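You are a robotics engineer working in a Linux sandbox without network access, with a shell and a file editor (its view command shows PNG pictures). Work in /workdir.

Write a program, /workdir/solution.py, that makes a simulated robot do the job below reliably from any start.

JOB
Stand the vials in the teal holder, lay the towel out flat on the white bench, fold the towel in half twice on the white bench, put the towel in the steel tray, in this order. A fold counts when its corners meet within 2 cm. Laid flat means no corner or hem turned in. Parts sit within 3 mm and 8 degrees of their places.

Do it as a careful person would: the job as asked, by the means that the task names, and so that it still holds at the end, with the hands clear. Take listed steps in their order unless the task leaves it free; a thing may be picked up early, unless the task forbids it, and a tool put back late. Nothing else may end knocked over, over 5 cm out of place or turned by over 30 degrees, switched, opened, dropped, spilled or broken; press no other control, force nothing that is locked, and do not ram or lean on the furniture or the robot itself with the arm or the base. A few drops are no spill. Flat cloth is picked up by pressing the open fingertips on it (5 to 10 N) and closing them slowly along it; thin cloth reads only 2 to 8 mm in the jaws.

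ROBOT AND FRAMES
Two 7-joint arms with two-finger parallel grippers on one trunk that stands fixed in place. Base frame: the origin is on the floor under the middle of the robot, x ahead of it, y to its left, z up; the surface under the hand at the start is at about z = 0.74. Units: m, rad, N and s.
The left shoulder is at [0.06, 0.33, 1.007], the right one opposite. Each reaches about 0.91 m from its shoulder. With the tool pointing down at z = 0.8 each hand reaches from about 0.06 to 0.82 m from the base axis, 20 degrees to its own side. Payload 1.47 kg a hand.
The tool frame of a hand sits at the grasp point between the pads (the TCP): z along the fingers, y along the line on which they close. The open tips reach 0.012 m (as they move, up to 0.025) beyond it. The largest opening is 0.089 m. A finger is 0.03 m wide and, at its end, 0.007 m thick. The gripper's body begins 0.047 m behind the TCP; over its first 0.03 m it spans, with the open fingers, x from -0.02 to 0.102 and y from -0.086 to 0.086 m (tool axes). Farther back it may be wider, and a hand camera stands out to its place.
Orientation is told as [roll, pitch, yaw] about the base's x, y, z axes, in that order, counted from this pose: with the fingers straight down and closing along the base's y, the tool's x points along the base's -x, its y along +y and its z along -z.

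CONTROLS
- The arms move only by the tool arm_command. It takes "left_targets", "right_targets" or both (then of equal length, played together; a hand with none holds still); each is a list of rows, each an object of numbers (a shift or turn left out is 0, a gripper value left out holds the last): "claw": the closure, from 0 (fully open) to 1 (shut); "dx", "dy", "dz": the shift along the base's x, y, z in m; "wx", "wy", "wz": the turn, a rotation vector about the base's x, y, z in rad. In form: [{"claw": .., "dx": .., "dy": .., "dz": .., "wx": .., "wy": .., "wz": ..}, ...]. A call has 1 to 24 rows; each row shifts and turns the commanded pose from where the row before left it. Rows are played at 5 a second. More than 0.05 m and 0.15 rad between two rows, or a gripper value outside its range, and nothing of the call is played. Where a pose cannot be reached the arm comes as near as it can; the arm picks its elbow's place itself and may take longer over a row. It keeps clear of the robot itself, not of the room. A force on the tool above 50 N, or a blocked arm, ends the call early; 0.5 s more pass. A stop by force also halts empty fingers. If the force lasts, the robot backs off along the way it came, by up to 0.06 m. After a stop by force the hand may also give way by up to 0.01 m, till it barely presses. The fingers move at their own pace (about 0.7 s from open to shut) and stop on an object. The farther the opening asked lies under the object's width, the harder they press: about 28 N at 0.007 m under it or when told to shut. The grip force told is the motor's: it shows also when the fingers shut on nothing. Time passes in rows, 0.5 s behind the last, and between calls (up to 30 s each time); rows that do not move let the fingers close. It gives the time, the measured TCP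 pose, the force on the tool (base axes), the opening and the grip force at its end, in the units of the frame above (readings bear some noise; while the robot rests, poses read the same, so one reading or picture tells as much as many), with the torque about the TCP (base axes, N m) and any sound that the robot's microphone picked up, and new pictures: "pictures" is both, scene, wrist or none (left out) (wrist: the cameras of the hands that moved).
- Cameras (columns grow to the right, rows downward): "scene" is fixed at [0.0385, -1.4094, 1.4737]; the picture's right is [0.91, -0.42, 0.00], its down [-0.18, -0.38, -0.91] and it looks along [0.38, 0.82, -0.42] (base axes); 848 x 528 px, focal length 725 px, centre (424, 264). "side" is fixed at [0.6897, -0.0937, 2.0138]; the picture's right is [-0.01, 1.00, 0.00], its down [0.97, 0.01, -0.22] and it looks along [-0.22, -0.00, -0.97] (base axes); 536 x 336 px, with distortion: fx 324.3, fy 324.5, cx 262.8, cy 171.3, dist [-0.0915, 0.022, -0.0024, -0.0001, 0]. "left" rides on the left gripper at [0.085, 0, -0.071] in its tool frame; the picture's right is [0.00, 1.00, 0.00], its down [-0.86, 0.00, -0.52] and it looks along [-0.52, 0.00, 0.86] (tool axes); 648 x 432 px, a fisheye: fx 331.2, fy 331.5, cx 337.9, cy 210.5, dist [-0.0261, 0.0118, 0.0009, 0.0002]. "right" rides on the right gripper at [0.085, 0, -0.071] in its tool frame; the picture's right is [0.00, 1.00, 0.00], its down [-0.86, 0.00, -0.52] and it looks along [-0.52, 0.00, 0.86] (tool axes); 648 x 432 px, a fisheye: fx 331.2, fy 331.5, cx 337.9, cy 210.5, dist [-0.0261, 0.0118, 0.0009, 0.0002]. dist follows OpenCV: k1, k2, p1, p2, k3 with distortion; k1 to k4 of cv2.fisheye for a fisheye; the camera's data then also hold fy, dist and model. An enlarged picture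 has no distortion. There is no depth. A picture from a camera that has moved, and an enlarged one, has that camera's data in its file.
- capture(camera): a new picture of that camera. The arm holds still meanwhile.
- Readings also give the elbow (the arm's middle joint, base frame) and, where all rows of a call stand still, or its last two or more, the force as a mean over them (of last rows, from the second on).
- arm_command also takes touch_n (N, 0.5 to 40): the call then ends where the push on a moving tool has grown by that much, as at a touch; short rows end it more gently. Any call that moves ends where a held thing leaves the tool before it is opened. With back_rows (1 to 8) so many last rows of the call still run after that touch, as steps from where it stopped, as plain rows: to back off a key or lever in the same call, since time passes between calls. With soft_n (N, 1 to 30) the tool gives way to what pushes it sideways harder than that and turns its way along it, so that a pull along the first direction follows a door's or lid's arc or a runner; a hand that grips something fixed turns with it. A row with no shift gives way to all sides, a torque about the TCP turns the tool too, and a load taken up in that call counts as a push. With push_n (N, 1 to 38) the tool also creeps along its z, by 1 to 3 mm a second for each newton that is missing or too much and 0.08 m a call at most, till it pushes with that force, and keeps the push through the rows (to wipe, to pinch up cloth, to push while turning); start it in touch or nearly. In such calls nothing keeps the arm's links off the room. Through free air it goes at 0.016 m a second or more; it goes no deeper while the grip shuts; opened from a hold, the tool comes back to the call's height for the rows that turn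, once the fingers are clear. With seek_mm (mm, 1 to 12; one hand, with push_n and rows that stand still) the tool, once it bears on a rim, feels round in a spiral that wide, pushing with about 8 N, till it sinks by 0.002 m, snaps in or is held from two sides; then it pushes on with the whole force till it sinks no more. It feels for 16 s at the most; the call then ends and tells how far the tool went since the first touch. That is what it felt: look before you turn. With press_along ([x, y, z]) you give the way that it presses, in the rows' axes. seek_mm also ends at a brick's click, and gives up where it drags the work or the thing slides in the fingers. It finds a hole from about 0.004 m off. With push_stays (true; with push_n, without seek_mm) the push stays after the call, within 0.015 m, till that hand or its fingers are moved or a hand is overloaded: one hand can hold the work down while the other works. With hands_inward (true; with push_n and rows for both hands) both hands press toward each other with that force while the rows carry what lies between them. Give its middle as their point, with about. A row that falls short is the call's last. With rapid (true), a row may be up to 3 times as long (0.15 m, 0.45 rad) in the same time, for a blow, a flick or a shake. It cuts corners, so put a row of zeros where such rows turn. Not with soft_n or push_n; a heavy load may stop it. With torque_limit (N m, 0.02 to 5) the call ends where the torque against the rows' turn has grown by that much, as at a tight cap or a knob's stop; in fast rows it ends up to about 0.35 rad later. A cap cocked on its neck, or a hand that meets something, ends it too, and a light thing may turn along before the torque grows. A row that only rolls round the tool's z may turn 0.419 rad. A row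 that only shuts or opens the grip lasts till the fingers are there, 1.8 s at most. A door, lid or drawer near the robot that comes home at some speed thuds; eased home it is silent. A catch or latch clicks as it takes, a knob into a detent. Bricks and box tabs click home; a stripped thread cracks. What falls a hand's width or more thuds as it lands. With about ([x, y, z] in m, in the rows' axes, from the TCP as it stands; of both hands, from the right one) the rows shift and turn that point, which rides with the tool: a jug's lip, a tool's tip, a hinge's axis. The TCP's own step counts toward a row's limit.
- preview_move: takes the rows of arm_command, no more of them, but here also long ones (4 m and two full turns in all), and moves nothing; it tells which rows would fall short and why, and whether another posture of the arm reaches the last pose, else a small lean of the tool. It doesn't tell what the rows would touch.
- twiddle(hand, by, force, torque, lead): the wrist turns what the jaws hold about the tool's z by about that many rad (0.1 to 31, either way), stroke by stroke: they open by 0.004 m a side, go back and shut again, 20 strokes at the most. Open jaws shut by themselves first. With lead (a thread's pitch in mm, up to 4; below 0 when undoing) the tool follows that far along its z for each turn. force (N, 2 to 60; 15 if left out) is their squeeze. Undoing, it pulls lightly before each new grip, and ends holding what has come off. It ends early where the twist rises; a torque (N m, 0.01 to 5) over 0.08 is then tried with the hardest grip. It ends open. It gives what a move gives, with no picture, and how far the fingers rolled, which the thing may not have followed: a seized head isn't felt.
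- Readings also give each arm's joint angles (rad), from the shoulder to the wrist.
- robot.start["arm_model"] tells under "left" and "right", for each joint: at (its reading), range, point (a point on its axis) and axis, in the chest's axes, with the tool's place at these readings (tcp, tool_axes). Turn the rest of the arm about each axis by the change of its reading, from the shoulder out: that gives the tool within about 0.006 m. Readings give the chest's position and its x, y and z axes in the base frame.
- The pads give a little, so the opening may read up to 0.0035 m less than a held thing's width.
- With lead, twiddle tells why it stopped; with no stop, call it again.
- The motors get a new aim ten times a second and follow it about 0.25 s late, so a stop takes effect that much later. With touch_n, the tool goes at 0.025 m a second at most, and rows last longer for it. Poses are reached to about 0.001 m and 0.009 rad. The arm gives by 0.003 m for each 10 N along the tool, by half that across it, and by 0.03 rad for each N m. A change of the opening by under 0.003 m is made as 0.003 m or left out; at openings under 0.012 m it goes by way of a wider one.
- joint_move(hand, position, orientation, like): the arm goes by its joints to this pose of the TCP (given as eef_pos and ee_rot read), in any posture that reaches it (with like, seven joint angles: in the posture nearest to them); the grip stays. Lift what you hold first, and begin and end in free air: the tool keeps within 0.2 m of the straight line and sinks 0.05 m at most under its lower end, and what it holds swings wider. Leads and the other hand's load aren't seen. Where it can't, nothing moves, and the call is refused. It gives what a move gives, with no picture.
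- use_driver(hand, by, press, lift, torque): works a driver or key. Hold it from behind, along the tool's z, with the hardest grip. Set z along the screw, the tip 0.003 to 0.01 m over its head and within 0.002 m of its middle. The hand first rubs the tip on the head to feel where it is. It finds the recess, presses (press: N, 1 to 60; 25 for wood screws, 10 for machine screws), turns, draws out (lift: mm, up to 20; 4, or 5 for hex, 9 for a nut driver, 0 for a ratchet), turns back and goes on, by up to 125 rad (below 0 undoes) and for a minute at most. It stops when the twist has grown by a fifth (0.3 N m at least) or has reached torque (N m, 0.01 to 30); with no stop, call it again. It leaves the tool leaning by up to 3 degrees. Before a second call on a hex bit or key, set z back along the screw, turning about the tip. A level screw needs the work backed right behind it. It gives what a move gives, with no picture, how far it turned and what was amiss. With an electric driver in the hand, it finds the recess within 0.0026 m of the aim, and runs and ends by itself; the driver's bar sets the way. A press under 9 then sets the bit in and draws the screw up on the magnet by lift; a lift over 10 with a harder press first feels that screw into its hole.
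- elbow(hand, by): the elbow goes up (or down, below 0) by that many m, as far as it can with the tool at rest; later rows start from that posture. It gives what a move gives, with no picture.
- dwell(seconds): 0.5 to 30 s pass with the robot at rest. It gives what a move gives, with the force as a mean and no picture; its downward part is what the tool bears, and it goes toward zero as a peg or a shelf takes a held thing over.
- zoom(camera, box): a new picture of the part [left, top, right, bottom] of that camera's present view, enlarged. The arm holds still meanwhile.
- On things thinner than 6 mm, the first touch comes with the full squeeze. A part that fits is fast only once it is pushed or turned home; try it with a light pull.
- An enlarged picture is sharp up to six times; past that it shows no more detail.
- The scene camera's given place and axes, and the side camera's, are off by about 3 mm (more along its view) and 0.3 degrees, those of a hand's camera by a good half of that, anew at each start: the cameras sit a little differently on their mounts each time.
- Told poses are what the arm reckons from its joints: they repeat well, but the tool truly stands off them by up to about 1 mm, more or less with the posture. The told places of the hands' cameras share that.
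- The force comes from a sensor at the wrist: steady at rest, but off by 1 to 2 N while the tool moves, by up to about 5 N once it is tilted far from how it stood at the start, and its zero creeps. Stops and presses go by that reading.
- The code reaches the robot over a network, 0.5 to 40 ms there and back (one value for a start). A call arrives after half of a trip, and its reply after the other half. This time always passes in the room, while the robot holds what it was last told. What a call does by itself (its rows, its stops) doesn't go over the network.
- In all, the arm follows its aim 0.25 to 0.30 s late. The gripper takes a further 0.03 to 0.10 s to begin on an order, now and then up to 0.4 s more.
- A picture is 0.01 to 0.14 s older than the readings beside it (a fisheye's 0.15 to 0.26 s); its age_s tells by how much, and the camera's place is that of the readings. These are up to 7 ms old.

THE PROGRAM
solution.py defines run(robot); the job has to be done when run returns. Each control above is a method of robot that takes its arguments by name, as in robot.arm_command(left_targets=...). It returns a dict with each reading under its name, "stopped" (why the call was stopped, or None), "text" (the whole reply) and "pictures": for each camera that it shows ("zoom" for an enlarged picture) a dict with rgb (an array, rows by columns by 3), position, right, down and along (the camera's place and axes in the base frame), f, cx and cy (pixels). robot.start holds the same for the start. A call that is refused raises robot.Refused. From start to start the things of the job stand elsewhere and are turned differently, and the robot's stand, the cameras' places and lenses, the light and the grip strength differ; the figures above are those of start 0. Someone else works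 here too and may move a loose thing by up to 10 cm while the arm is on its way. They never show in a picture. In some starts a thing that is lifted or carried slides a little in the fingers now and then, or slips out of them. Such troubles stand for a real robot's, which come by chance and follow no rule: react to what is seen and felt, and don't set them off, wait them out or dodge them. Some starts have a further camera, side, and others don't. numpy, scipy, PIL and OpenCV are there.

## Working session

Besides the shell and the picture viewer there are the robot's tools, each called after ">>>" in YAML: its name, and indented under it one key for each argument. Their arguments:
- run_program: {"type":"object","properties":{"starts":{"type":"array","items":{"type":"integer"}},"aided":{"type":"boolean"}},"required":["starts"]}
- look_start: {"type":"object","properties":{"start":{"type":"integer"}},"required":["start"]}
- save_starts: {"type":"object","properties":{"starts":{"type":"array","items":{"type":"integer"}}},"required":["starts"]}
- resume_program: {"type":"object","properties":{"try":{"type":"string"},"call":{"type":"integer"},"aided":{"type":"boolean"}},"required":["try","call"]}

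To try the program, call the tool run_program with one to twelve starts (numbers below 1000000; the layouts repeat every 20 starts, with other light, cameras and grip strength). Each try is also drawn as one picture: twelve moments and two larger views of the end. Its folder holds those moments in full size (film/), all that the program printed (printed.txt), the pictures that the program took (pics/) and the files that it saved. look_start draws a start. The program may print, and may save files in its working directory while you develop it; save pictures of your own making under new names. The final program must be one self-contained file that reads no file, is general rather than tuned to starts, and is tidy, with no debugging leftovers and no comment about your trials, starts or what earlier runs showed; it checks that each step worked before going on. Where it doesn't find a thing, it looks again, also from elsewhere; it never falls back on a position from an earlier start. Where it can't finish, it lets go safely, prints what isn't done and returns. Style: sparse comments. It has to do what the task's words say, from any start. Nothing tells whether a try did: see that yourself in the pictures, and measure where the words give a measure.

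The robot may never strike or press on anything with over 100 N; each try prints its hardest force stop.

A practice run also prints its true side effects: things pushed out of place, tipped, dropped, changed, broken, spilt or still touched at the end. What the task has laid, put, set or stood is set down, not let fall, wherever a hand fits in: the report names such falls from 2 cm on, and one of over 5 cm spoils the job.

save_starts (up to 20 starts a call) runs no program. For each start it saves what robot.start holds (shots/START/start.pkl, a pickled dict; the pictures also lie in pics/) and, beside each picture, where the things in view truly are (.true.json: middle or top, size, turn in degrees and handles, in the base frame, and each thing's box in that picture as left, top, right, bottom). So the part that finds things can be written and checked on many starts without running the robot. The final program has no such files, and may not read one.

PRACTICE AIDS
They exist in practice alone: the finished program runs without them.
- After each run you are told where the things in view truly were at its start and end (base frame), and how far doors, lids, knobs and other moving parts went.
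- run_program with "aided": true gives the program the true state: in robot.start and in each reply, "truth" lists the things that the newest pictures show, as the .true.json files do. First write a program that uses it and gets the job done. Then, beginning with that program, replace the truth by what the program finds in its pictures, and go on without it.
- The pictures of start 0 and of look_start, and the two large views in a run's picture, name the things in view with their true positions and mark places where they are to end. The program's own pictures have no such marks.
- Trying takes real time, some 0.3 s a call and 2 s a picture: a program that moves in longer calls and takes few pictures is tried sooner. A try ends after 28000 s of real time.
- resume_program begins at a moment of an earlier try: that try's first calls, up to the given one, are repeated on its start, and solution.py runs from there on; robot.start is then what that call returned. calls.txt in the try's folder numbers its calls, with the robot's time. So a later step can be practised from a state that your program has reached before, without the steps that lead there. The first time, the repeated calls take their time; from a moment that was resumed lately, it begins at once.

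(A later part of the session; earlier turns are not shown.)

```bash
cd /workdir && wc -l src/*.py && cat src/a_core.py
```

```text
  286 src/a_core.py
   92 src/b_view.py
  214 src/c_find.py
  170 src/e_job.py
  540 src/f_towel.py
 1302 total
"""Stands the vials in the holder, then spreads the towel, folds it twice and lays it in the tray."""
import itertools
from collections import namedtuple

import cv2
import numpy as np
from scipy.spatial.transform import Rotation

HANDS = ("left", "right")
SIDE = {"left": 1.0, "right": -1.0}
OTHER = {"left": "right", "right": "left"}
FINGERS_DOWN = np.diag([-1.0, 1.0, -1.0])
UP = np.array([0.0, 0.0, 1.0])
AHEAD, LEFTWARD = np.eye(2)
UPRIGHT = np.zeros(2)
FULL_OPEN = 0.089
GIVE = 0.0003
STRETCH_LIMIT = 0.632

BENCH_Z = 0.74
CLOTH_Z = BENCH_Z + 0.002
TRAVEL_Z = BENCH_Z + 0.12
LOOK_Z = BENCH_Z + 0.40
VIAL_LENGTH = 0.06
CAP_RADIUS = 0.007
CAP_TOP_Z = BENCH_Z + 0.064
CAP_GRIP = 0.018
HOLDER_TOP_Z = BENCH_Z + 0.023
HOLDER_HALF = np.array([0.066, 0.018])
HOLE_RADIUS = 0.0066
RACK_HALF = np.array([0.076, 0.018])
HOLDER_TO_TRAY = 0.143
TRAY_HALF = 0.125
TRAY_FLOOR_Z = BENCH_Z + 0.004
TRAY_RIM_Z = BENCH_Z + 0.04
TOWEL = 0.358
HANGING = TOWEL / 2 - 0.015
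FOLD_SLACK = 0.011

# lean: the way the fingers point from straight down, as a level vector whose length is the angle
Pose = namedtuple("Pose", "p yaw lean width", defaults=(UPRIGHT, None))


class Failed(Exception):
    pass


class Box(namedtuple("Box", "centre axis half")):
    """A level rectangle."""

    def local(self, xy):
        return (xy - self.centre) @ np.array([self.axis, across(self.axis)]).T

    def point(self, u, v):
        return self.centre + u * self.axis + v * across(self.axis)

    def gap(self, xy):
        return (abs(self.local(xy)) - self.half).max(-1)

    def corners(self):
        return np.array([self.point(u * self.half[0], v * self.half[1]) for u, v in ((1, 1), (-1, 1), (-1, -1), (1, -1))])


def norm(v):
    return float(np.linalg.norm(v))


def unit(v):
    return np.asarray(v, float) / max(norm(v), 1e-9)


def heading(v):
    return float(np.arctan2(v[1], v[0]))


def along(angle):
    return np.array([np.cos(angle), np.sin(angle)])


def across(v):
    return np.array([-v[1], v[0]])


def turned(v, angle):
    return np.cos(angle) * v + np.sin(angle) * across(v)


def wrap(angle, period=2 * np.pi):
    return (angle + period / 2) % period - period / 2


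def at(xy, z):
    return np.array([xy[0], xy[1], z], float)


def leaning(lean):
    return Rotation.from_rotvec([lean[1], -lean[0], 0.0]).as_matrix()


def tool_axes(yaw, lean):
    return leaning(lean) @ Rotation.from_rotvec(yaw * UP).as_matrix() @ FINGERS_DOWN


def tip_reach(width):
    """How far the fingertips stand beyond the TCP; the fingers swing on 55 mm links."""
    return np.sqrt(0.055 ** 2 - (width / 2 - 0.009) ** 2) - 0.03


def tips_at(point, yaw, lean=UPRIGHT, width=0.0):
    return Pose(point - tip_reach(width) * tool_axes(yaw, lean)[:, 2], yaw, lean, width)


def tips_over(xy, height, yaw, lean, width):
    """A pose in which the lowest edge of the fingertips is that high over the bench."""
    drop = abs(tool_axes(yaw, lean)[2, :2]) @ [0.015, width / 2 + 0.004]
    return tips_at(at(xy, BENCH_Z + height + drop), yaw, lean, width)


def lower_tip_at(point, yaw, lean, width):
    """A pose, leaning across the jaws, in which the lower fingertip's lowest edge is at a point."""
    rising = at(np.cos(norm(lean)) * unit(lean), np.sin(norm(lean)))
    return tips_at(point + (width / 2 + 0.007) * rising, yaw, lean, width)


def shoulder(hand):
    return np.array([0.06, 0.33 * SIDE[hand], 1.007])


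def azimuth(hand, p):
    return heading(p[:2] - shoulder(hand)[:2])


def wrist_turn(hand, p, yaw):
    """The last joint's angle from its stop; it is free from about 0.1 to 6.2 rad."""
    return SIDE[hand] * (yaw - azimuth(hand, p))


def within_wrist(hand, p, yaw, margin=0.3):
    return azimuth(hand, p) + SIDE[hand] * np.clip(wrist_turn(hand, p, yaw), margin, 2 * np.pi - margin)


def yaw_for(hand, p, camera_side):
    """The yaw within the wrist's range that puts the hand's camera on that side."""
    return azimuth(hand, p) + SIDE[hand] * (wrist_turn(hand, p, heading(-camera_side)) % (2 * np.pi))


def stretch(hand, pose):
    """The distance from shoulder to wrist that a pose needs."""
    down = tool_axes(pose.yaw, pose.lean)[:, 2]
    flange = pose.p - 0.247 * down - shoulder(hand)
    axial = flange @ down
    return float(np.hypot(axial, norm(flange - axial * down) - 0.076))


def lean_to_reach(hand, tips, wanted=UPRIGHT):
    """A wanted lean, with as much outward lean added as the fingertips need to get to a point."""
    for angle in np.arange(0.0, 1.15, 0.02):
        lean = wanted + angle * along(azimuth(hand, tips))
        if stretch(hand, tips_at(tips, 0.0, lean)) < STRETCH_LIMIT:
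            break
    return lean


class Arms:
    """Moves both hands through absolute poses and keeps the latest readings."""

    def __init__(self, robot):
        self.robot = robot
        self.state = robot.start
        self.aim = {hand: self.measured(hand) for hand in HANDS}

    def position(self, hand):
        return np.array(self.state[hand + "_eef_pos"], float)

    def axes(self, hand):
        return Rotation.from_euler("xyz", self.state[hand + "_ee_rot"]).as_matrix() @ FINGERS_DOWN

    def tips(self, hand):
        return self.position(hand) + tip_reach(self.width(hand)) * self.axes(hand)[:, 2]

    def force(self, hand):
        return np.array(self.state[hand + "_force"], float)

    def width(self, hand):
        return self.state[hand + "_grip_width"]

    def joints(self, hand):
        return self.state[hand + "_joint angles"]

    def measured(self, hand):
        p, axes = self.position(hand), self.axes(hand)
        lean = unit(axes[:2, 2]) * np.arccos(np.clip(-axes[2, 2], -1, 1))
        yaw = heading(-leaning(lean).T @ axes[:, 0])
        wrist = azimuth(hand, p) + SIDE[hand] * (self.joints(hand)[6] + np.pi)
        return Pose(p - GIVE * self.force(hand)[2] * UP, wrist + wrap(yaw - wrist), lean)

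    def rows(self, paths, step):
        """Cuts paths of equally many poses into rows that the hands play together."""
        rows = {hand: [] for hand in paths}
        last = {hand: self.aim[hand] for hand in paths}
        for goals in zip(*paths.values()):
            legs = [(last[hand], goal) for hand, goal in zip(paths, goals)]
            turn = 0.145 if any(norm(b.p - a.p) + norm(a.lean) + norm(b.lean) for a, b in legs) else 0.41
            need = max(max(norm(b.p - a.p) / step, (abs(b.yaw - a.yaw) + norm(b.lean - a.lean)) / turn) for a, b in legs)
            count = max(1, int(np.ceil(need - 1e-6)))
            for hand, (a, b) in zip(paths, legs):
                axes = [tool_axes(a.yaw + t * (b.yaw - a.yaw), a.lean + t * (b.lean - a.lean))
                        for t in np.linspace(0, 1, count + 1)]
                for old, new in zip(axes, axes[1:]):
                    values = np.r_[(b.p - a.p) / count, Rotation.from_matrix(new @ old.T).as_rotvec()]
                    rows[hand].append(dict(zip(("dx", "dy", "dz", "wx", "wy", "wz"), map(float, values))))
                if b.width is not None:
                    rows[hand][-count]["claw"] = float(np.clip(1 - b.width / FULL_OPEN, 0, 1))
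                last[hand] = b
        return rows

    def go(self, paths, step=0.045, **options):
        """Plays a pose or a list of poses for each hand; tells whether they were played to the end."""
        paths = {hand: [path] if isinstance(path, Pose) else path for hand, path in paths.items()}
        rows = self.rows(paths, step)
        for i in range(0, len(next(iter(rows.values()))), 24):
            targets = {hand + "_targets": r[i:i + 24] for hand, r in rows.items()}
            self.state = self.robot.arm_command(**targets, **options)
            cut = bool(self.state["stopped"]) or "out of reach" in self.state["text"]
            if cut:
                break
        for hand, path in paths.items():
            lost = cut or "push_n" in options or norm(path[-1].p - self.position(hand)) > 0.012
            self.aim[hand] = self.measured(hand) if lost else path[-1]._replace(width=None)
        return not cut

    def shifted(self, hand, by=(0, 0, 0), width=None):
        return self.aim[hand]._replace(p=self.aim[hand].p + by, width=width)

    def swing(self, hand, pose):
        """Goes by the joints, to a plain posture; the shoulder joints drift against each other otherwise."""
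        joints = self.joints(hand)
        like = [-SIDE[hand] * azimuth(hand, pose.p), 0.0, 0.0, joints[3], 0.0, joints[5],
                wrist_turn(hand, pose.p, pose.yaw) - np.pi]
        angles = Rotation.from_matrix(tool_axes(pose.yaw, pose.lean) @ FINGERS_DOWN).as_euler("xyz")
        try:
            self.state = self.robot.joint_move(hand=hand, position=pose.p.tolist(), orientation=angles.tolist(),
                                               like=[float(q) for q in like])
        except self.robot.Refused:
            return
        self.aim[hand] = self.measured(hand)

    def rise(self, z, hands=HANDS):
        low = [hand for hand in hands if self.aim[hand].p[2] < z - 0.01]
        if low:
            self.go({hand: self.shifted(hand, (z - self.aim[hand].p[2]) * UP) for hand in low})

    def roll(self, yaws):
        """Makes the larger part of a long turn on the spot, where the wrist is quickest."""
        paths = {}
        for hand, yaw in yaws.items():
            aim = self.aim[hand]._replace(lean=UPRIGHT)
            yaw = within_wrist(hand, aim.p, yaw, 0.7)
            if abs(yaw - aim.yaw) > 1.2:
                paths[hand] = [aim, aim._replace(yaw=yaw)]
        if paths:
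            self.go(paths)

    def park(self, poses):
        """Takes empty hands up to poses high over the bench and well apart."""
        self.rise(TRAVEL_Z, list(poses))
        far = {hand: pose for hand, pose in poses.items() if abs(pose.yaw - self.aim[hand].yaw) > 2.0}
        if far:
            self.go({hand: pose._replace(lean=UPRIGHT, yaw=self.aim[hand].yaw + azimuth(hand, pose.p) - azimuth(hand, self.aim[hand].p))
                     if hand in far else pose for hand, pose in poses.items()})
            self.roll({hand: pose.yaw for hand, pose in far.items()})
        self.go({hand: [pose, pose] for hand, pose in poses.items()})
        for hand, pose in poses.items():
            if abs(self.joints(hand)[2]) > 0.9 or norm(self.aim[hand].p - pose.p) > 0.02:
                self.swing(hand, pose)

    def sync(self, hands=HANDS):
        """Reckons the next move from where the hands are, not from where they were sent."""
        for hand in hands:
            self.aim[hand] = self.measured(hand)

    def look(self, camera):
        return View(self.robot.capture(camera=camera)["pictures"][camera])

    def zoom(self, camera, box):
        return View(self.robot.zoom(camera=camera, box=[int(v) for v in box])["pictures"]["zoom"])
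```

```bash
cd /workdir && sed -n 1,420p src/f_towel.py
```

```text
# width: the jaws' opening; bite: from the edge that they close across to the inner finger; tilt: lowers the outer
# finger to the bench; inset: from the outline to the middle of the fingers; least: the thinnest good hold
Pinch = namedtuple("Pinch", "width bite tilt inset press least")
TIP = Pinch(0.04, 0.0, 0.0, 0.016, 6.5, 0.0009)
TUFT = Pinch(0.038, 0.0, 0.0, 0.05, 6.5, 0.0009)
HEM = Pinch(0.036, 0.032, 0.02, 0.016, 8.0, 0.0009)
RIDGE = Pinch(0.04, 0.0, 0.0, 0.013, 8.0, 0.0009)
CREASE = Pinch(0.038, 0.026, 0.11, 0.016, 7.0, 0.003)
SCOOP_TILT = 0.8
CREASE_TILT = 0.7
PACK_HOLD = (0.017, 0.25)
FLIP_END = 0.02
Grip = namedtuple("Grip", "point out outer pinch")
Grip.__doc__ = "The jaws close along out, near a point of the outline that faces outer."


def between_fingers(grip):
    pinch = grip.pinch
    return grip.point - pinch.inset * grip.outer + (pinch.width / 2 - pinch.bite if pinch.bite else 0) * grip.out


def deeper(grip):
    return grip._replace(point=grip.point - 0.005 * (grip.outer + bool(grip.pinch.bite) * grip.out))


def line_grips(ends, out, pinch):
    """Grips for the two ends of a line, given by hand."""
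    axis = unit(ends["left"] - ends["right"])
    out = across(axis) * np.sign(across(axis) @ out)
    return {hand: Grip(ends[hand], out, SIDE[hand] * axis, pinch) for hand in HANDS}


def corner_grip(corner, pinch):
    return Grip(corner.p, across(corner.out), corner.out, pinch)


def by_hand(pair, key=lambda p: p[1]):
    return dict(zip(HANDS, sorted(pair, key=key, reverse=True)))


class Hold:
    """Poses for two hands that hold the towel between them and turn it till they stand on an axis."""

    def __init__(self, arms, axis, overbite=0.0, toe_in=0.0):
        self.overbite, self.toe_in = {"left": overbite, "right": 0.0}, toe_in
        left, right = ((arms.tips(hand) - self.overbite[hand] * arms.axes(hand)[:, 2])[:2] for hand in HANDS)
        self.middle, self.apart, self.heading = (left + right) / 2, norm(left - right), heading(left - right)
        self.turn = wrap(heading(axis) - self.heading)
        self.yaws = {hand: arms.aim[hand].yaw for hand in HANDS}

    def poses(self, xy, z, share=1.0, lean=UPRIGHT, drape=UPRIGHT):
        """drape: the way the towel leaves the jaws, told like a lean."""
        poses = {}
        for hand in HANDS:
            outward = SIDE[hand] * along(self.heading + share * self.turn)
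            point, wanted = at(xy + self.apart / 2 * outward, z), lean - self.toe_in * outward
            yaw = within_wrist(hand, point, self.yaws[hand] + share * self.turn)
            point += self.overbite[hand] * tool_axes(yaw, drape + lean_to_reach(hand, point, wanted) - lean)[:, 2]
            poses[hand] = tips_at(point, yaw, lean_to_reach(hand, point, wanted))
        return poses

    def trailing(self, tail, way, z, lean):
        """Lays half a towel's length down along a way from tail on; every layer is dragged all the while."""
        top = HANGING + 0.012
        knots = ((-0.035, top), (-0.028, HANGING), (0.015, HANGING - 0.012), (0.07, HANGING - 0.042),
                 (0.13, 0.06), (HANGING - 0.012, 0.016), (HANGING, 0.009))
        return [self.poses(tail + shift * way, z + height, 1.0, *np.outer((lean, np.pi / 2), (height / top - 1) * way))
                for shift, height in knots]


class Fingers:
    """Pinches cloth up and lets it go."""

    def __init__(self, arms):
        self.arms = arms

    def holding(self):
        return [hand for hand in HANDS if TIP.least < self.arms.width(hand) < 0.0125]

    def choose_yaws(self, grips, axis):
        """Yaws that keep the cameras out of the other hand's way and the wrists in range, also once on the axis."""
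        points = np.array([grip.point for grip in grips.values()])
        turn = wrap(heading(axis) - heading(points[0] - points[1])) if len(points) == 2 else 0.0

        def cost(yaws):
            total, bodies = 0.0, []
            for (hand, grip), yaw in zip(grips.items(), yaws):
                later = points.mean(0) + turned(grip.point - points.mean(0), turn)
                total += abs(yaw - self.arms.aim[hand].yaw) + 20 * (abs(wrist_turn(hand, grip.point, yaw) - np.pi) > 2.8)
                total += 10 * (abs(wrist_turn(hand, later, yaw + turn) - np.pi) > 2.6)
                bodies.append(between_fingers(grip) - np.linspace(0, 0.06, 4)[:, None] * along(yaw))
            if len(bodies) == 2:
                total += 1000 * max(0.0, 0.115 - np.linalg.norm(bodies[0][:, None] - bodies[1], axis=2).min())
            return total

        options = [[yaw_for(hand, grip.point, s * grip.outer) for s in (1, -1)] for hand, grip in grips.items()]
        return dict(zip(grips, min(itertools.product(*options), key=cost)))

    @staticmethod
    def over(hand, grip, yaw, height):
        point = between_fingers(grip)
        outward = grip.outer * np.sign(grip.outer @ along(azimuth(hand, point)))
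        for angle in np.arange(0.0, 0.4, 0.02):
            lean = angle * outward - grip.pinch.tilt * grip.out
            if stretch(hand, tips_at(at(point, BENCH_Z), yaw, lean)) < STRETCH_LIMIT:
                break
        return tips_over(point, height, yaw, lean, grip.pinch.width)

    def refined(self, hand, grip):
        view = self.arms.look(hand)
        if grip.pinch in (TIP, TUFT):
            point = find_tip(view, grip.point, grip.outer)
        elif grip.pinch.bite:
            point = find_corner(view, grip.point, grip.out, grip.outer)
        else:
            point = find_middle(view, grip.point, grip.outer)
        print('take', hand, grip.point, point, round(self.arms.aim[hand].yaw, 2), self.arms.aim[hand].lean)
        return None if point is None else grip._replace(point=point)

    def close(self, grips):
        """Presses the open fingertips on the cloth and closes them slowly along it."""
        arms = self.arms
        for _ in range(4):
            excess = {hand: arms.force(hand)[2] - grip.pinch.press for hand, grip in grips.items()}
            if max(map(abs, excess.values())) < 1.5:
                break
            arms.go({hand: arms.shifted(hand, excess[hand] * 0.0005 * UP) for hand in grips})
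        for share in (0.62, 0.32, 0.0, 0.0):
            if arms.go({hand: arms.shifted(hand, width=share * grip.pinch.width) for hand, grip in grips.items()}) and not share:
                break

    def floor(self, hand):
        """Where the hand would be with its fingertips on the bench."""
        return at(self.arms.aim[hand].p, BENCH_Z + (self.arms.position(hand) - self.arms.tips(hand))[2])

    def lift(self, hands, height):
        self.arms.sync(hands)
        self.arms.go({hand: self.arms.aim[hand]._replace(p=self.floor(hand) + height * UP) for hand in hands}, step=0.01)

    def take(self, grips, axis=LEFTWARD):
        """Pinches the towel after a close look and lifts it a little; a hand with a poor hold tries again."""
        arms, hands = self.arms, list(grips)
        yaws = self.choose_yaws(grips, axis)

        def descend(*heights):
            return arms.go({hand: [self.over(hand, grip, yaws[hand], h) for h in heights] for hand, grip in grips.items()})

        arms.roll(yaws)
        if not descend(0.14, 0.085, 0.085):
            return False
        grips = {hand: self.refined(hand, grip) for hand, grip in grips.items()}
        arms.sync(hands)
        if not all(grips.values()) or not descend(0.05, 0.02, 0.009, 0.004, -0.0007):
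            return False
        for last in (False, False, True):
            self.close(grips)
            self.lift(hands, 0.035)
            peek(self, 'lifted'); print('widths', [arms.width(h) for h in hands])
            grips = {hand: deeper(grip) for hand, grip in grips.items() if arms.width(hand) < grip.pinch.least}
            if self.holding() == hands and (last or not grips):
                return True
            self.lift(hands, 0.008)
            if last or not grips or not descend(0.008, 0.008, 0.004, -0.0007):
                break
        self.let_go(hands, 0.03)
        return False

    def draw_taut(self, hold, xy, z, apart):
        hold.apart = max(hold.apart, apart)
        self.arms.go(hold.poses(xy, z), step=0.003, touch_n=2.5)
        hold.apart = norm(self.arms.tips("left") - self.arms.tips("right")) - 0.001
        print('apart', hold.apart, self.arms.force('left'), self.arms.force('right'), self.arms.width('left'), self.arms.width('right'))
        peek(self, 'hang')
        return len(self.holding()) == 2

    def carry(self, steps, step):
        """Plays poses for both hands; tells whether both still hold the towel at the last of them."""
        for _ in range(3):
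            if self.arms.go({hand: [poses[hand] for poses in steps] for hand in HANDS}, step) or len(self.holding()) < 2:
                break
            offsets = [norm(poses["left"].p - self.arms.position("left")) for poses in steps]
            steps = steps[min(np.argmin(offsets) + 1, len(steps) - 1):]
        return len(self.holding()) == 2 and all(norm(steps[-1][hand].p - self.arms.position(hand)) < 0.015 for hand in HANDS)

    def scoop(self, corner, way, raised, entry, depth, opening, least):
        """While the right hand raises an edge, a left finger slides under it and on to the corner; there the jaws shut."""
        arms, left = self.arms, across(way)

        def under(inset, forward, height=0.002, width=opening):
            point = at(corner - max(inset, 0.018) * left + forward * way, BENCH_Z + height)
            return lower_tip_at(point, yaw_for("left", corner, -left), SCOOP_TILT * way, width)

        (low, high), ready = raised, under(0.0, -0.03, 0.12)
        arms.go({"left": arms.aim["left"]._replace(p=ready.p + at(0.1 * way + 0.05 * left, 0.1))})
        arms.roll({"left": ready.yaw})
        for _ in range(3):
            if "right" not in self.holding() or not arms.go({"left": ready}):
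                break
            arms.go({"right": [low, high]}, step=0.01)
            arms.go({"left": [under(entry - 0.044, -0.06, 0.06), under(entry, -0.05, 0.03)] + 2 * [under(entry, -0.01, 0.006)]})
            arms.sync(["left"])
            peek(self, 'entry')
            if (arms.go({"left": [under(entry, 0.01), under(entry, depth + 0.013), under(entry - 0.034, depth + 0.01)]}, step=0.006)
                    and arms.go({"left": under(entry - 0.074, depth + 0.005), "right": low}, step=0.005)
                    and arms.go({"left": under(0.0, depth)}, step=0.005, touch_n=8.0)):
                peek(self, 'scooped')
                arms.go({"left": [under(0.0, depth, width=width) for width in (*np.arange(opening - 0.008, 0.01, -0.01), 0.0, 0.0)]})
                print('widths', [arms.width(h) for h in HANDS])
                if len(self.holding()) == 2 and least < arms.width("left") < 0.008:
                    return True
            arms.go({"left": [arms.shifted("left", 0.006 * UP, 0.02), arms.shifted("left", at(-0.05 * way, 0.016))]}, step=0.01)
        return False

    def take_strip(self, corner, way):
        """Both layers of the open corner for the left hand; the right hand's jaws are still round the crease."""
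        arms, left = self.arms, across(way)
        arms.go({"right": arms.shifted("right", width=0.0)})
        held, yaw = arms.tips("right")[:2], arms.aim["right"].yaw
        raised = [tips_at(at(held + forward * way, BENCH_Z + height), yaw + swing, tilt * turned(left, swing))
                  for forward, height, tilt, swing in ((0.005, 0.03, CREASE_TILT, 0.0), (0.014, 0.056, 1.05, 0.25))]
        return self.scoop(corner, way, raised, (corner - held) @ left - 0.021, 0.018, 0.08, 0.88 * min(arms.width("right"), 0.0024))

    def take_pack(self, corner, way):
        """All layers of the crease's open end for the left hand; the right hand holds its closed end."""
        arms, left = self.arms, across(way)
        self.lift(["right"], 0.018)
        held, yaw = arms.tips("right")[:2], arms.aim["right"].yaw
        raised = [tips_at(at(held + forward * way + inward * left, BENCH_Z + height), yaw, tilt * left)
                  for forward, inward, height, tilt in ((0.006, 0.002, 0.022, 0.2), (0.038, 0.022, 0.07, 0.55))]
        seen = find_corner(arms.look("left"), corner, -way, left)
        print('pack corner', corner, seen)
        return seen is not None and self.scoop(seen, way, raised, 0.055, 0.036, 0.06, 0.0035)

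    def turn_over(self, far, way):
        """Carries the end that both hands hold over to the far one; the right hand rolls over with it."""
        arms, left = self.arms, across(way)
        start, yaws = {hand: arms.tips(hand) for hand in HANDS}, {hand: arms.aim[hand].yaw for hand in HANDS}
        apart = (start["left"] - start["right"])[:2] @ left

        def poses(share):
            ends = {"left": at(far - 0.035 * way - 0.009 * left, BENCH_Z + FLIP_END),
                    "right": at(far - 0.013 * way - (0.009 + apart) * left, BENCH_Z + 0.014)}
            points = {hand: start[hand] + np.sin(np.pi * share / 2) ** 2 * (ends[hand] - start[hand])
                      + 0.105 * np.sin(np.pi * share) * UP for hand in HANDS}
            leans = {"left": np.interp(share, (0.0, 0.7), (SCOOP_TILT, -0.45)) * way, "right": CREASE_TILT * left}
            rolls = {"left": 0.0, "right": -np.pi * min(1.0, 1.1 * share)}
            return {hand: tips_at(p, yaws[hand] + rolls[hand], lean_to_reach(hand, p, leans[hand])) for hand, p in points.items()}

        for shares, out, aside in (((0.125, 0.25, 0.375, 0.5, 0.5), left, way), ((0.625, 0.75, 0.85, 0.85), way, left)):
            if not self.carry([poses(share) for share in shares], 0.02):
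                return
            far = far + (find_edge(arms.look("left"), far - 0.03 * aside, out, 0.015) or 0.0) * out
            print('far', far); note(self)
        if self.carry([poses(0.93), poses(1.0)], 0.02):
            peek(self, 'turned')
            arms.go({hand: [arms.shifted(hand, width=width)] + [arms.shifted(hand, at(k * off, z)) for k, z in ((0, 0), (1, 0.01), (1.5, 0.08))]
                     for hand, width, off in (("left", 0.04, 0.02 * way), ("right", 0.014, -0.02 * left))}, step=0.02)
            self.pat("left", far - 0.012 * (way + left), BENCH_Z)

    def pat(self, hand, xy, z):
        """Presses curled corners flat."""
        def over(height):
            return tips_over(xy, z - BENCH_Z + height, yaw, lean_to_reach(hand, at(xy, z)), 0.0)

        yaw = self.arms.aim[hand].yaw
        if self.arms.go({hand: [over(0.08), over(0.05), over(0.05)]}):
            peek(self, 'pat')
            self.arms.sync([hand])
            self.arms.go({hand: [over(height) for height in (0.02, 0.008, 0.0, 0.0, 0.0, 0.06)]}, step=0.015)

    def let_go(self, hands, width):
        arms = self.arms
        peek(self, 'release')
        arms.go({hand: [arms.shifted(hand, width=width)] + [arms.shifted(hand, z * UP) for z in (0.0, 0.008, 0.02, 0.11)]
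                 for hand in hands})


class Towel:
    """Spreads the towel, folds it twice and lays it in the tray; begins anew if a step spoils it."""

    def __init__(self, arms, bench):
        self.arms, self.bench, self.fingers = arms, bench, Fingers(arms)
        self.clutter = find_clutter(bench.views)
        self.cloth = find_towel(bench.views)
        self.shunned = []
        self.held_hem = -AHEAD
        self.strip = None
        self.steps_done = 0

    def run(self):
        self.look()
        for attempt in range(4):
            if attempt:
                self.steps_done = 0
                self.shake_out()
            for step in (self.spread, self.fold_once, self.fold_again, self.stow):
                print('==', step.__name__)
                if not step():
                    break
                self.steps_done += 1
            else:
                return
            if ONCE: break
        raise Failed("the towel did not come to lie as it should")

    @staticmethod
    def viewpoint(hand, xy):
        offset = xy - shoulder(hand)[:2]
        p = at(shoulder(hand)[:2] + min(norm(offset), 0.56) * unit(offset), LOOK_Z)
        return Pose(p, yaw_for(hand, p, SIDE[hand] * LEFTWARD), UPRIGHT, 0.016)

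    def look(self, near=None, z=CLOTH_Z):
        if near is None:
            near = self.cloth.box.centre if self.cloth else np.array([0.5, 0.0])
        for shift in (0.0, 0.0, 0.25, -0.25):
            middle = np.array([max(near[0], 0.36), np.clip(near[1] + shift, -0.3, 0.3)])
            self.arms.park({hand: self.viewpoint(hand, middle + 0.15 * SIDE[hand] * LEFTWARD) for hand in HANDS})
            views = [self.arms.look(hand) for hand in HANDS]
            self.bench.note_holder(views)
            self.cloth = c = find_towel(views, z)
            if c: print('cloth share %.3f whole %d ragged %.3f' % (c.share, c.whole, c.ragged), 'sides', c.sides.round(3), 'missing', c.missing.round(3), 'quad', c.quad.round(3).tolist())
            note(self)
            if self.cloth and self.cloth.whole:
                return
            if self.cloth:
                near = self.cloth.box.centre
        if not self.cloth:
            raise Failed("the towel is nowhere to be seen")

    def clearance(self):
        """For each point of the plan, half the side of the largest free square round it."""
        blocked = self.clutter.copy()
        for box in filter(None, (self.bench.tray, self.bench.holder, self.bench.rack)):
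            blocked |= box.gap(PLAN) < 0
        return cv2.distanceTransform(np.uint8(~blocked), cv2.DIST_C, 3) * CELL

    def free_spot(self):
        score = 4 * np.minimum(self.clearance() - TOWEL / 2, 0.045) - np.linalg.norm(PLAN - [0.5, 0.0], axis=2)
        return PLAN.reshape(-1, 2)[score.argmax()]

    def gap(self, xy):
        """How far a point is from the rims of the tray, the holder and the rack."""
        return min(abs(box.gap(xy)) for box in filter(None, (self.bench.tray, self.bench.holder, self.bench.rack)))

    def free_corners(self):
        """The outline's corners that fingers can get down to."""
        return [c for c in self.cloth.corners() if self.gap(c.p - 0.02 * c.out) > 0.03]

    def spread(self):
        vain = 0
        for _ in range(CYCLES):
            share, corners = self.cloth.share, self.choose_corners()
            if corners and vain < 2:
                self.hang_and_lay(corners)
                vain = vain + 1 if self.cloth.share < min(share + 0.1, 0.8) else 0
            else:
                self.shake_out()
                vain = 0
            if self.lies_flat(0.935, 0.012) or share > 0.9 and self.lies_flat(0.925, 0.018):
                return True
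        return False

    def lies_flat(self, share, missing):
        return self.cloth.misfit(TOWEL, TOWEL) < 0.025 and self.cloth.missing.max() < missing and self.cloth.share > share

    def is_hem(self, a, b):
        v = Box(a.p, unit(b.p - a.p), None).local(self.cloth.outline)[:, 1]
        return 0.7 < norm(a.p - b.p) / TOWEL < 1.05 and min(v.max(), -v.min()) < 0.025

    def choose_corners(self):
        """Two points of the outline that are likely to be corners of the towel, best the ends of one hem."""
        def merit(pair):
            a, b = pair.values()
            blunt = sum(max(0.0, c.angle - 1.7) for c in (a, b))
            shunned = sum(nearest(self.shunned, c.p, 0.05) is not None for c in (a, b))
            far = sum(max(0.0, norm(c.p - shoulder(hand)[:2]) - 0.71) for hand, c in pair.items())
            slant, abreast = unit(a.p - b.p)
            return (self.is_hem(a, b) * (1.6 + 0.6 * slant) + 6 * min(norm(a.p - b.p), 0.34) + abreast
                    - 2 * blunt - 0.3 * shunned - 15 * far)

        print('corners', [(c.p.round(3).tolist(), round(c.angle, 2)) for c in self.cloth.corners()])
        pairs = [by_hand(pair, lambda c: c.p[1]) for pair in itertools.combinations(self.free_corners(), 2)
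                 if norm(pair[0].p - pair[1].p) > 0.2]
        return max(pairs, key=merit, default=None)

    def hang_and_lay(self, corners):
        """Hangs the towel between the hands, draws it taut and trails it out on the bench."""
        arms, fingers, spot = self.arms, self.fingers, self.free_spot()
        ends, hem = {hand: c.p for hand, c in corners.items()}, self.is_hem(*corners.values())
        print('spot', spot, 'pair', ends, hem); print('NOTE', 'hem' if hem else 'diag')
        inward = self.cloth.outline.mean(0) - ends["left"]
        grips = {hand: grip if hem and 1.2 < corners[hand].angle < 2.05 else corner_grip(corners[hand], TIP)
                 for hand, grip in line_grips(ends, -inward, HEM).items()}
        self.shunned = list(ends.values())
        if not fingers.take(grips):
            return self.look()
        hold = Hold(arms, LEFTWARD)
        way = AHEAD * np.sign(inward @ across(ends["left"] - ends["right"])) if hem else AHEAD
        top, start = BENCH_Z + TOWEL + 0.005, spot - (TOWEL / 2 + 0.03) * way
        up = [hold.poses(hold.middle, BENCH_Z + 0.06, 0.0), hold.poses((hold.middle + spot) / 2, BENCH_Z + 0.24, 0.5),
              hold.poses(spot - 0.05 * AHEAD, top)]
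        if fingers.carry(up, 0.035) and fingers.draw_taut(hold, spot - 0.05 * AHEAD, top, TOWEL - 0.022 if hem else 0.43):
            end = spot + (TOWEL / 2 - 0.02) * way if hold.apart < TOWEL else self.room_for(spot + 0.13 * way, hold.apart)
            knots = ((0.0, top - BENCH_Z), (0.4, 0.2), (0.8, 0.05), (0.93, 0.018), (1.0, 0.006))
            if fingers.carry([hold.poses(start + t * (end - start), BENCH_Z + height) for t, height in knots], 0.03):
                self.shunned = [arms.tips(hand)[:2] for hand in HANDS]
                self.held_hem = way
                fingers.let_go(HANDS, 0.045)
        self.put_down()
        self.look(spot)

    def room_for(self, middle, apart):
        """Shifts a place for both hands sideways till each has room."""
        room = self.clearance()
        shifts = np.linspace(-0.1, 0.1, 21)[:, None] * LEFTWARD
        gaps = np.minimum(*(on_plan(room, middle + shifts + s * apart / 2 * LEFTWARD) for s in (1, -1)))
        return middle + shifts[np.argmax(np.minimum(gaps, 0.08) - 0.1 * abs(shifts[:, 1]))]
```

```bash
cd /workdir && sed -n 420,560p src/f_towel.py; echo ------; cat dev/x10.py; echo -----; cat dev/x11.py; echo ----; cat dev/xp.sh dev/xv.sh /tmp/q.py /tmp/p.py; cat dev/build.sh
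```

```text
    def shake_out(self):
        """Lifts the towel by a tuft of its top layer, so that it falls open and shows other corners."""
        def cost(choice):
            hand, corner = choice
            return abs(corner.angle - np.pi / 2) + 3 * abs(norm(corner.p - shoulder(hand)[:2]) - 0.58)

        print('NOTE shake')
        choices = [(min(HANDS, key=lambda hand: norm(c.p - shoulder(hand)[:2])), c) for c in self.free_corners()]
        if not choices:
            raise Failed("the towel offers no hold")
        hand, corner = min(choices, key=cost)
        self.bench.stand_aside(OTHER[hand])
        self.fingers.take({hand: corner_grip(corner, TUFT)})
        self.put_down()
        self.look()

    def put_down(self):
        """If a hand still holds the towel, trails it across the free spot and lets go."""
        arms, spot = self.arms, self.free_spot()
        if not self.fingers.holding():
            return
        hand = self.fingers.holding()[-1]
        arms.go({OTHER[hand]: arms.shifted(OTHER[hand], width=0.04)})
        self.bench.stand_aside(OTHER[hand])
        way, first = unit([1.0, SIDE[hand]]), arms.tips(hand)
        points = [at(first + 0.3 * (at(spot, 0) - first), BENCH_Z + 0.4)]
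        points += [at(spot + shift * way, BENCH_Z + height) for shift, height in ((-0.05, 0.52), (-0.2, 0.48), (0.16, 0.06), (0.21, 0.012))]
        for point in points:
            arms.go({hand: tips_at(point, within_wrist(hand, point, arms.aim[hand].yaw), lean_to_reach(hand, point))}, 0.035)
        self.cloth, self.shunned = None, [arms.tips(hand)[:2]]
        self.fingers.let_go([hand], 0.045)

    def pinch_up(self, size, grips, axis=LEFTWARD):
        """Takes the towel by these grips while it is a rectangle of about that size."""
        for _ in range(4):
            if self.cloth.misfit(*size) > 0.035:
                break
            if self.fingers.take(grips(), axis):
                return True
            self.look()
        return False

    def strip_place(self):
        """Where the towel, folded once, leaves room for the hands, and a heading that the left wrist can point along."""
        room = np.minimum(*(on_plan(self.clearance(), PLAN + s * TOWEL / 4 * AHEAD) for s in (1, -1))) - TOWEL / 4
        elbow_room = self.bench.tray.gap(PLAN - [TOWEL / 2 - 0.03, TOWEL / 4])
        score = 4 * np.minimum(room, 0.02) + 2 * np.minimum(elbow_room, 0.11) - np.linalg.norm(PLAN - [0.49, 0.01], axis=2)
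        middle = PLAN.reshape(-1, 2)[score.argmax()]
        return middle, along(np.clip(azimuth("left", middle + [-TOWEL / 2, TOWEL / 4]) + 0.65, 0.0, 0.5))

    def fold_once(self):
        """Lifts the towel by its middle line, so that the halves hang together, and trails it out lengthwise.
        The hem that was held keeps a curl and would tuck under if it led; turned this way, it trails."""
        def middle(a, b):
            return (a + b) / 2 + 0.45 * max(0.0, TOWEL - norm(a - b)) * self.held_hem

        def grips():
            return line_grips({hand: middle(*self.cloth.edge(SIDE[hand] * LEFTWARD)) for hand in HANDS}, AHEAD, RIDGE)

        arms, fingers = self.arms, self.fingers
        spot, way = self.strip_place()
        print('strip place', spot, way)
        if not self.pinch_up((TOWEL, TOWEL), grips, way):
            return False
        hold, top, left = Hold(arms, way), BENCH_Z + HANGING + 0.03, across(way)
        up = [hold.poses(hold.middle + t * (spot - hold.middle), top, t) for t in np.linspace(0, 1, 7)]
        if (fingers.carry(up, 0.02) and fingers.draw_taut(hold, spot, top, TOWEL - 2 * RIDGE.inset)
                and fingers.carry(hold.trailing(spot + TOWEL / 4 * left, -left, BENCH_Z, 0.45), 0.015)):
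            arms.go({"right": arms.shifted("right", width=0.014)})
            fingers.let_go(["left"], 0.018)
            arms.park({"left": self.viewpoint("left", spot + 0.1 * LEFTWARD)})
            self.strip = find_strip(arms.look("left"), spot, way)
            note(self)
            if self.strip:
                return True
            fingers.let_go(["right"], 0.018)
        self.put_down()
        self.look(spot)
        return False

    def fold_again(self):
        (near, far), fingers = self.strip, self.fingers
        way = unit(far - near)
        if fingers.take_strip(near, way):
            fingers.turn_over(far, way)
        self.put_down()
        self.look(far - TOWEL / 4 * (way + across(way)))
        peek(self, 'lying')
        return self.cloth.misfit(TOWEL / 2, TOWEL / 2) < FOLD_SLACK

    def stow(self):
        """Carries the towel by the ends of its last crease and trails it into the tray."""
        def grips():
            return line_grips(by_hand(self.cloth.edge(-AHEAD)), -AHEAD, CREASE)

        arms, bench, fingers = self.arms, self.bench, self.fingers
        size, top = (TOWEL / 2, TOWEL / 2), TRAY_RIM_Z + HANGING + 0.035
        if not self.pinch_up(size, lambda: {"right": grips()["right"]}):
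            return False
        taken = fingers.take_pack(grips()["left"].point, -grips()["left"].out)
        hold = Hold(arms, LEFTWARD, *PACK_HOLD)
        steps = [hold.poses(hold.middle + 0.03 * AHEAD, BENCH_Z + 0.09, 0.0, 0.15 * AHEAD, 0.4 * AHEAD),
                 hold.poses(hold.middle + 0.06 * AHEAD, top, 0.0)]
        for _ in range(3 * taken):
            tray = bench.tray
            ahead = along(wrap(heading(tray.axis), np.pi / 2))
            hold = Hold(arms, across(ahead), *PACK_HOLD)
            if not fingers.carry(steps + [hold.poses((hold.middle + tray.centre) / 2, top, 0.5), hold.poses(tray.centre, top)], 0.025):
                break
            peek(self, 'hang')
            print('tray seen', bench.note_holder([arms.look("right")]), tray.centre, bench.tray.centre)
            steps = []
            if norm(bench.tray.centre - tray.centre) < 0.012:
                if fingers.carry(hold.trailing(tray.centre + (TOWEL / 4 - 0.008) * ahead, -ahead, TRAY_FLOOR_Z + 0.007, 0.3), 0.015):
                    fingers.let_go(HANDS, 0.03)
                break
        self.put_down()
        self.look(bench.tray.centre, TRAY_FLOOR_Z + 0.004)
        peek(self, 'lying')
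        return self.cloth.misfit(*size) < FOLD_SLACK and bench.tray.gap(self.cloth.quad).max() < 0
------

def run(robot):
    global PEEK
    r, a, b, t = setup(robot, *OFFSET); f = t.fingers; PEEK = ()
    scene = a.look('scene')
    def z(p, R=0.11):
        p = np.array(p); u = scene.project(p); k = R * scene.focal[0] / norm(p - scene.origin)
        a.zoom('scene', [u[0] - 1.2 * k, u[1] - .75 * k, u[0] + 1.2 * k, u[1] + .75 * k]); note(t)
    def zh(h): a.zoom(h, [338 - 200, 255 - 120, 338 + 200, 255 + 130]); note(t)
    def dab(hand, xy, seconds, depth=0.0):
        yaw = a.aim[hand].yaw
        P = lambda h: tips_over(xy, h, yaw, lean_to_reach(hand, at(xy, BENCH_Z)), 0.0)
        a.go({hand: [P(.05), P(.03)]}); a.sync([hand]); a.go({hand: P(depth)}, step=.005)
        if seconds: r.dwell(seconds=seconds)
        a.go({hand: P(.06)}, step=.02)
    def lift_pack(tilt=.5, high=.05, splay=(.55, .35), aside=.042, bite=.02):
        ends = by_hand(t.cloth.edge(-AHEAD)); left = unit(ends['left'] - ends['right']); way = -across(left)
        if not f.take({'right': line_grips(ends, -way, CREASE)['right']}): return print('no hold')
        held, yaw, corner = a.tips('right')[:2], a.aim['right'].yaw, ends['left']
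        span = (corner - held) @ left; mid = at((held + corner) / 2, .77)
        raised = lambda fw, inw, h: tips_at(at(held + fw * way + inw * left, BENCH_Z + h), yaw, tilt * way + .2 * left * (h > .03))
        def under(s, depth, h=.002, w=.06):
            k = turned(way, -np.interp(s, (aside, span), splay))
            return lower_tip_at(at(corner + (s - span) * left + depth * way, BENCH_Z + h), yaw_for('left', corner, across(k)), .8 * k, w)
        end = span - .022
        a.go({'right': raised(.025, .008, high)}, step=.01); z(mid)
        a.go({'left': under(end, -.03, .12)}); a.sync(['left'])
        a.go({'left': [under(aside + .02, -.05, .03), under(aside, -.015, .006)]}); z(mid); zh('left')
        a.go({'left': [under(aside, .01), under(aside, bite + .012), under(aside + .03, bite + .009)]}, step=.006); zh('left')
        a.go({'left': under(end, bite), 'right': raised(.01, .002, .02)}, step=.005); z(mid); zh('left')
        a.go({'left': [under(end, bite, w=w) for w in (.05, .04, .03, .02, .012, 0)]}); zh('left')
        return way, splay[1]
    def hang(way, splay, drop=.008):
        left = across(way); L, R = a.tips('left'), a.tips('right'); apart = (L - R)[:2] @ left; mid = (L + R)[:2] / 2
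        def poses(xy, z, lean=0.0, way=AHEAD):
            out = {}
            for h in HANDS:
                p = at(xy + SIDE[h] * apart / 2 * across(way), z + (drop if h == 'right' else 0))
                out[h] = tips_at(p, yaw_for(h, p, SIDE[h] * across(way)), lean_to_reach(h, p, lean * way - (splay if h == 'left' else 0) * across(way)))
            return out
        top = TRAY_RIM_Z + HANGING + .03; c = b.tray.centre
        print('carry', f.carry([poses(mid + .02 * way, BENCH_Z + .09, .4, way), poses(mid + .08 * way, top, 0, way), poses(c, top)], .025)); z(at(c, .88), .15)
        tail = c + (TOWEL / 4 - .008) * AHEAD; H = HANGING - .006
        knots = ((-0.035, H + 0.012), (-0.028, H), (0.015, H - 0.012), (0.07, H - 0.042), (0.125, 0.06), (H - 0.012, 0.02), (H, 0.014))
        print('carry', f.carry([poses(tail - s * AHEAD, TRAY_FLOOR_Z + h, .45 * (1 - h / knots[0][1])) for s, h in knots], .015))
        f.let_go(HANDS, .03); t.look(c, TRAY_FLOOR_Z + .004); z(at(c, .76), .14)
    exec(SCRIPT, dict(globals(), **locals()))
-----

def run(robot):
    r, a, b, t = setup(robot, 0, .1)
    mode = int(np.asarray(robot.start['pictures']['scene']['rgb'], np.int64).sum()) % 3
    J = lambda s: print(s, np.round(a.joints('left'), 2), 'el', np.round(a.state['left_elbow'], 2), 'F', a.force('left'), a.force('right'), 'R7', a.joints('right')[6])
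    print('mode', mode)
    for corner, tray in (((.485, .095), (.527, -.415)), ((.55, .10), (.577, -.365)), ((.47, .13), (.477, -.265)), ((.49, .09), (.427, -.415))):
        corner, tray = np.array(corner), np.array(tray); way, left = AHEAD, LEFTWARD; tilt = (.8, .8, .65)[mode]; splay = ((.55, .35), (.65, .5), (.55, .35))[mode]
        a.park({h: t.viewpoint(h, corner + [.09, -.09 + .15 * SIDE[h]]) for h in HANDS}); J('park')
        def under(inset, depth, h=.01, w=.06):
            k = turned(way, -np.interp(inset, (.02, .12), splay[::-1]))
            return lower_tip_at(at(corner - inset * left + depth * way, BENCH_Z + h), yaw_for('left', corner, across(k)), tilt * k, w)
        held = corner - .163 * left; yr = yaw_for('right', held, -left)
        a.go({'right': tips_at(at(held + [.025, .008], BENCH_Z + .058), yr, .2 * way + .3 * left)})
        p = under(.02, -.03, .12)
        like = [-azimuth('left', p.p) + .4, .5, -.4, 2.5, 0., -.7, 1.8]
        a.state = r.joint_move(hand='left', position=p.p.tolist(), orientation=Rotation.from_matrix(tool_axes(p.yaw, p.lean) @ FINGERS_DOWN).as_euler('xyz').tolist(), like=like)
        a.aim['left'] = p; J('ready')
        a.go({'left': [under(.09, -.05, .03), under(.11, -.015)]}); J('entry')
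        a.go({'left': [under(.11, .04), under(.02, .03), under(.02, .03, w=0.)], 'right': [a.aim['right']] + 2 * [tips_at(at(held + [.01, 0], BENCH_Z + .03), yr, .2 * way + .15 * left)]}, step=.015); J('end')
        mid = corner + [.02, -.09]; top = .98
        def poses(xy, z, lean):
            return {h: tips_at(at(xy + SIDE[h] * .07 * left, z), yaw_for(h, xy, SIDE[h] * left), lean_to_reach(h, at(xy + SIDE[h] * .07 * left, z), lean * way - (splay[1] if h == 'left' else 0) * left)) for h in HANDS}
        for xy, z, lean in ((mid + [.02, 0], .83, .15), (mid + [.06, 0], top, 0), (tray, top, 0), (tray + [.115, 0], .93, 0), (tray - [.02, 0], .84, .2)):
            ok = a.go(poses(xy, z, lean), .025); J('carry %d' % ok)
----
#!/bin/bash
cd /workdir; echo "$1" > /tmp/q.py; cat ${X:-dev/x6.py} /tmp/p.py /tmp/q.py > /tmp/m.py; dev/build.sh /tmp/m.py | grep -v LOOKOUTS; true
#!/bin/bash
cd /workdir; d=$(ls -d runs/* | tail -1); sed 's/{.*}//; s/ r\[[^]]*\]//g; s/ j7 [-0-9.]*//g; s/arm_command [0-9]*s t=[0-9.]* //; s/ n[0-9]* \[/ [/g; s/0\.\([0-9][0-9][0-9]\?\)/.\1/g' $d/log.txt | grep -E "${1:-L \[|R \[|TRUE|rror|#}" | cut -c1-${W:-170} | awk '{k=$0; sub(/^[0-9]+ [a-z]+ [0-9]+s/,"",k); if(k!=p) print; p=k}'; python3 dev/sheet.py 5 310 $(ls $d/p*zoom.pkl | head -20)
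SCRIPT='''
import sys; G=Towel.run.__globals__; G['PEEK']=('entry','scooped','hang','lying','release'); G['FOLD_SLACK']=.02
t.look(np.array([.58,0])); print('stow', t.stow())
'''
OFFSET=(.1,0)
#!/bin/bash
# build.sh [main file]  -> solution.py with the logging wrapper
cd /workdir; cat src/[a-y]_*.py dev/dbg.py ${1:-dev/main.py} > solution.py; python3 dev/lint.py
```

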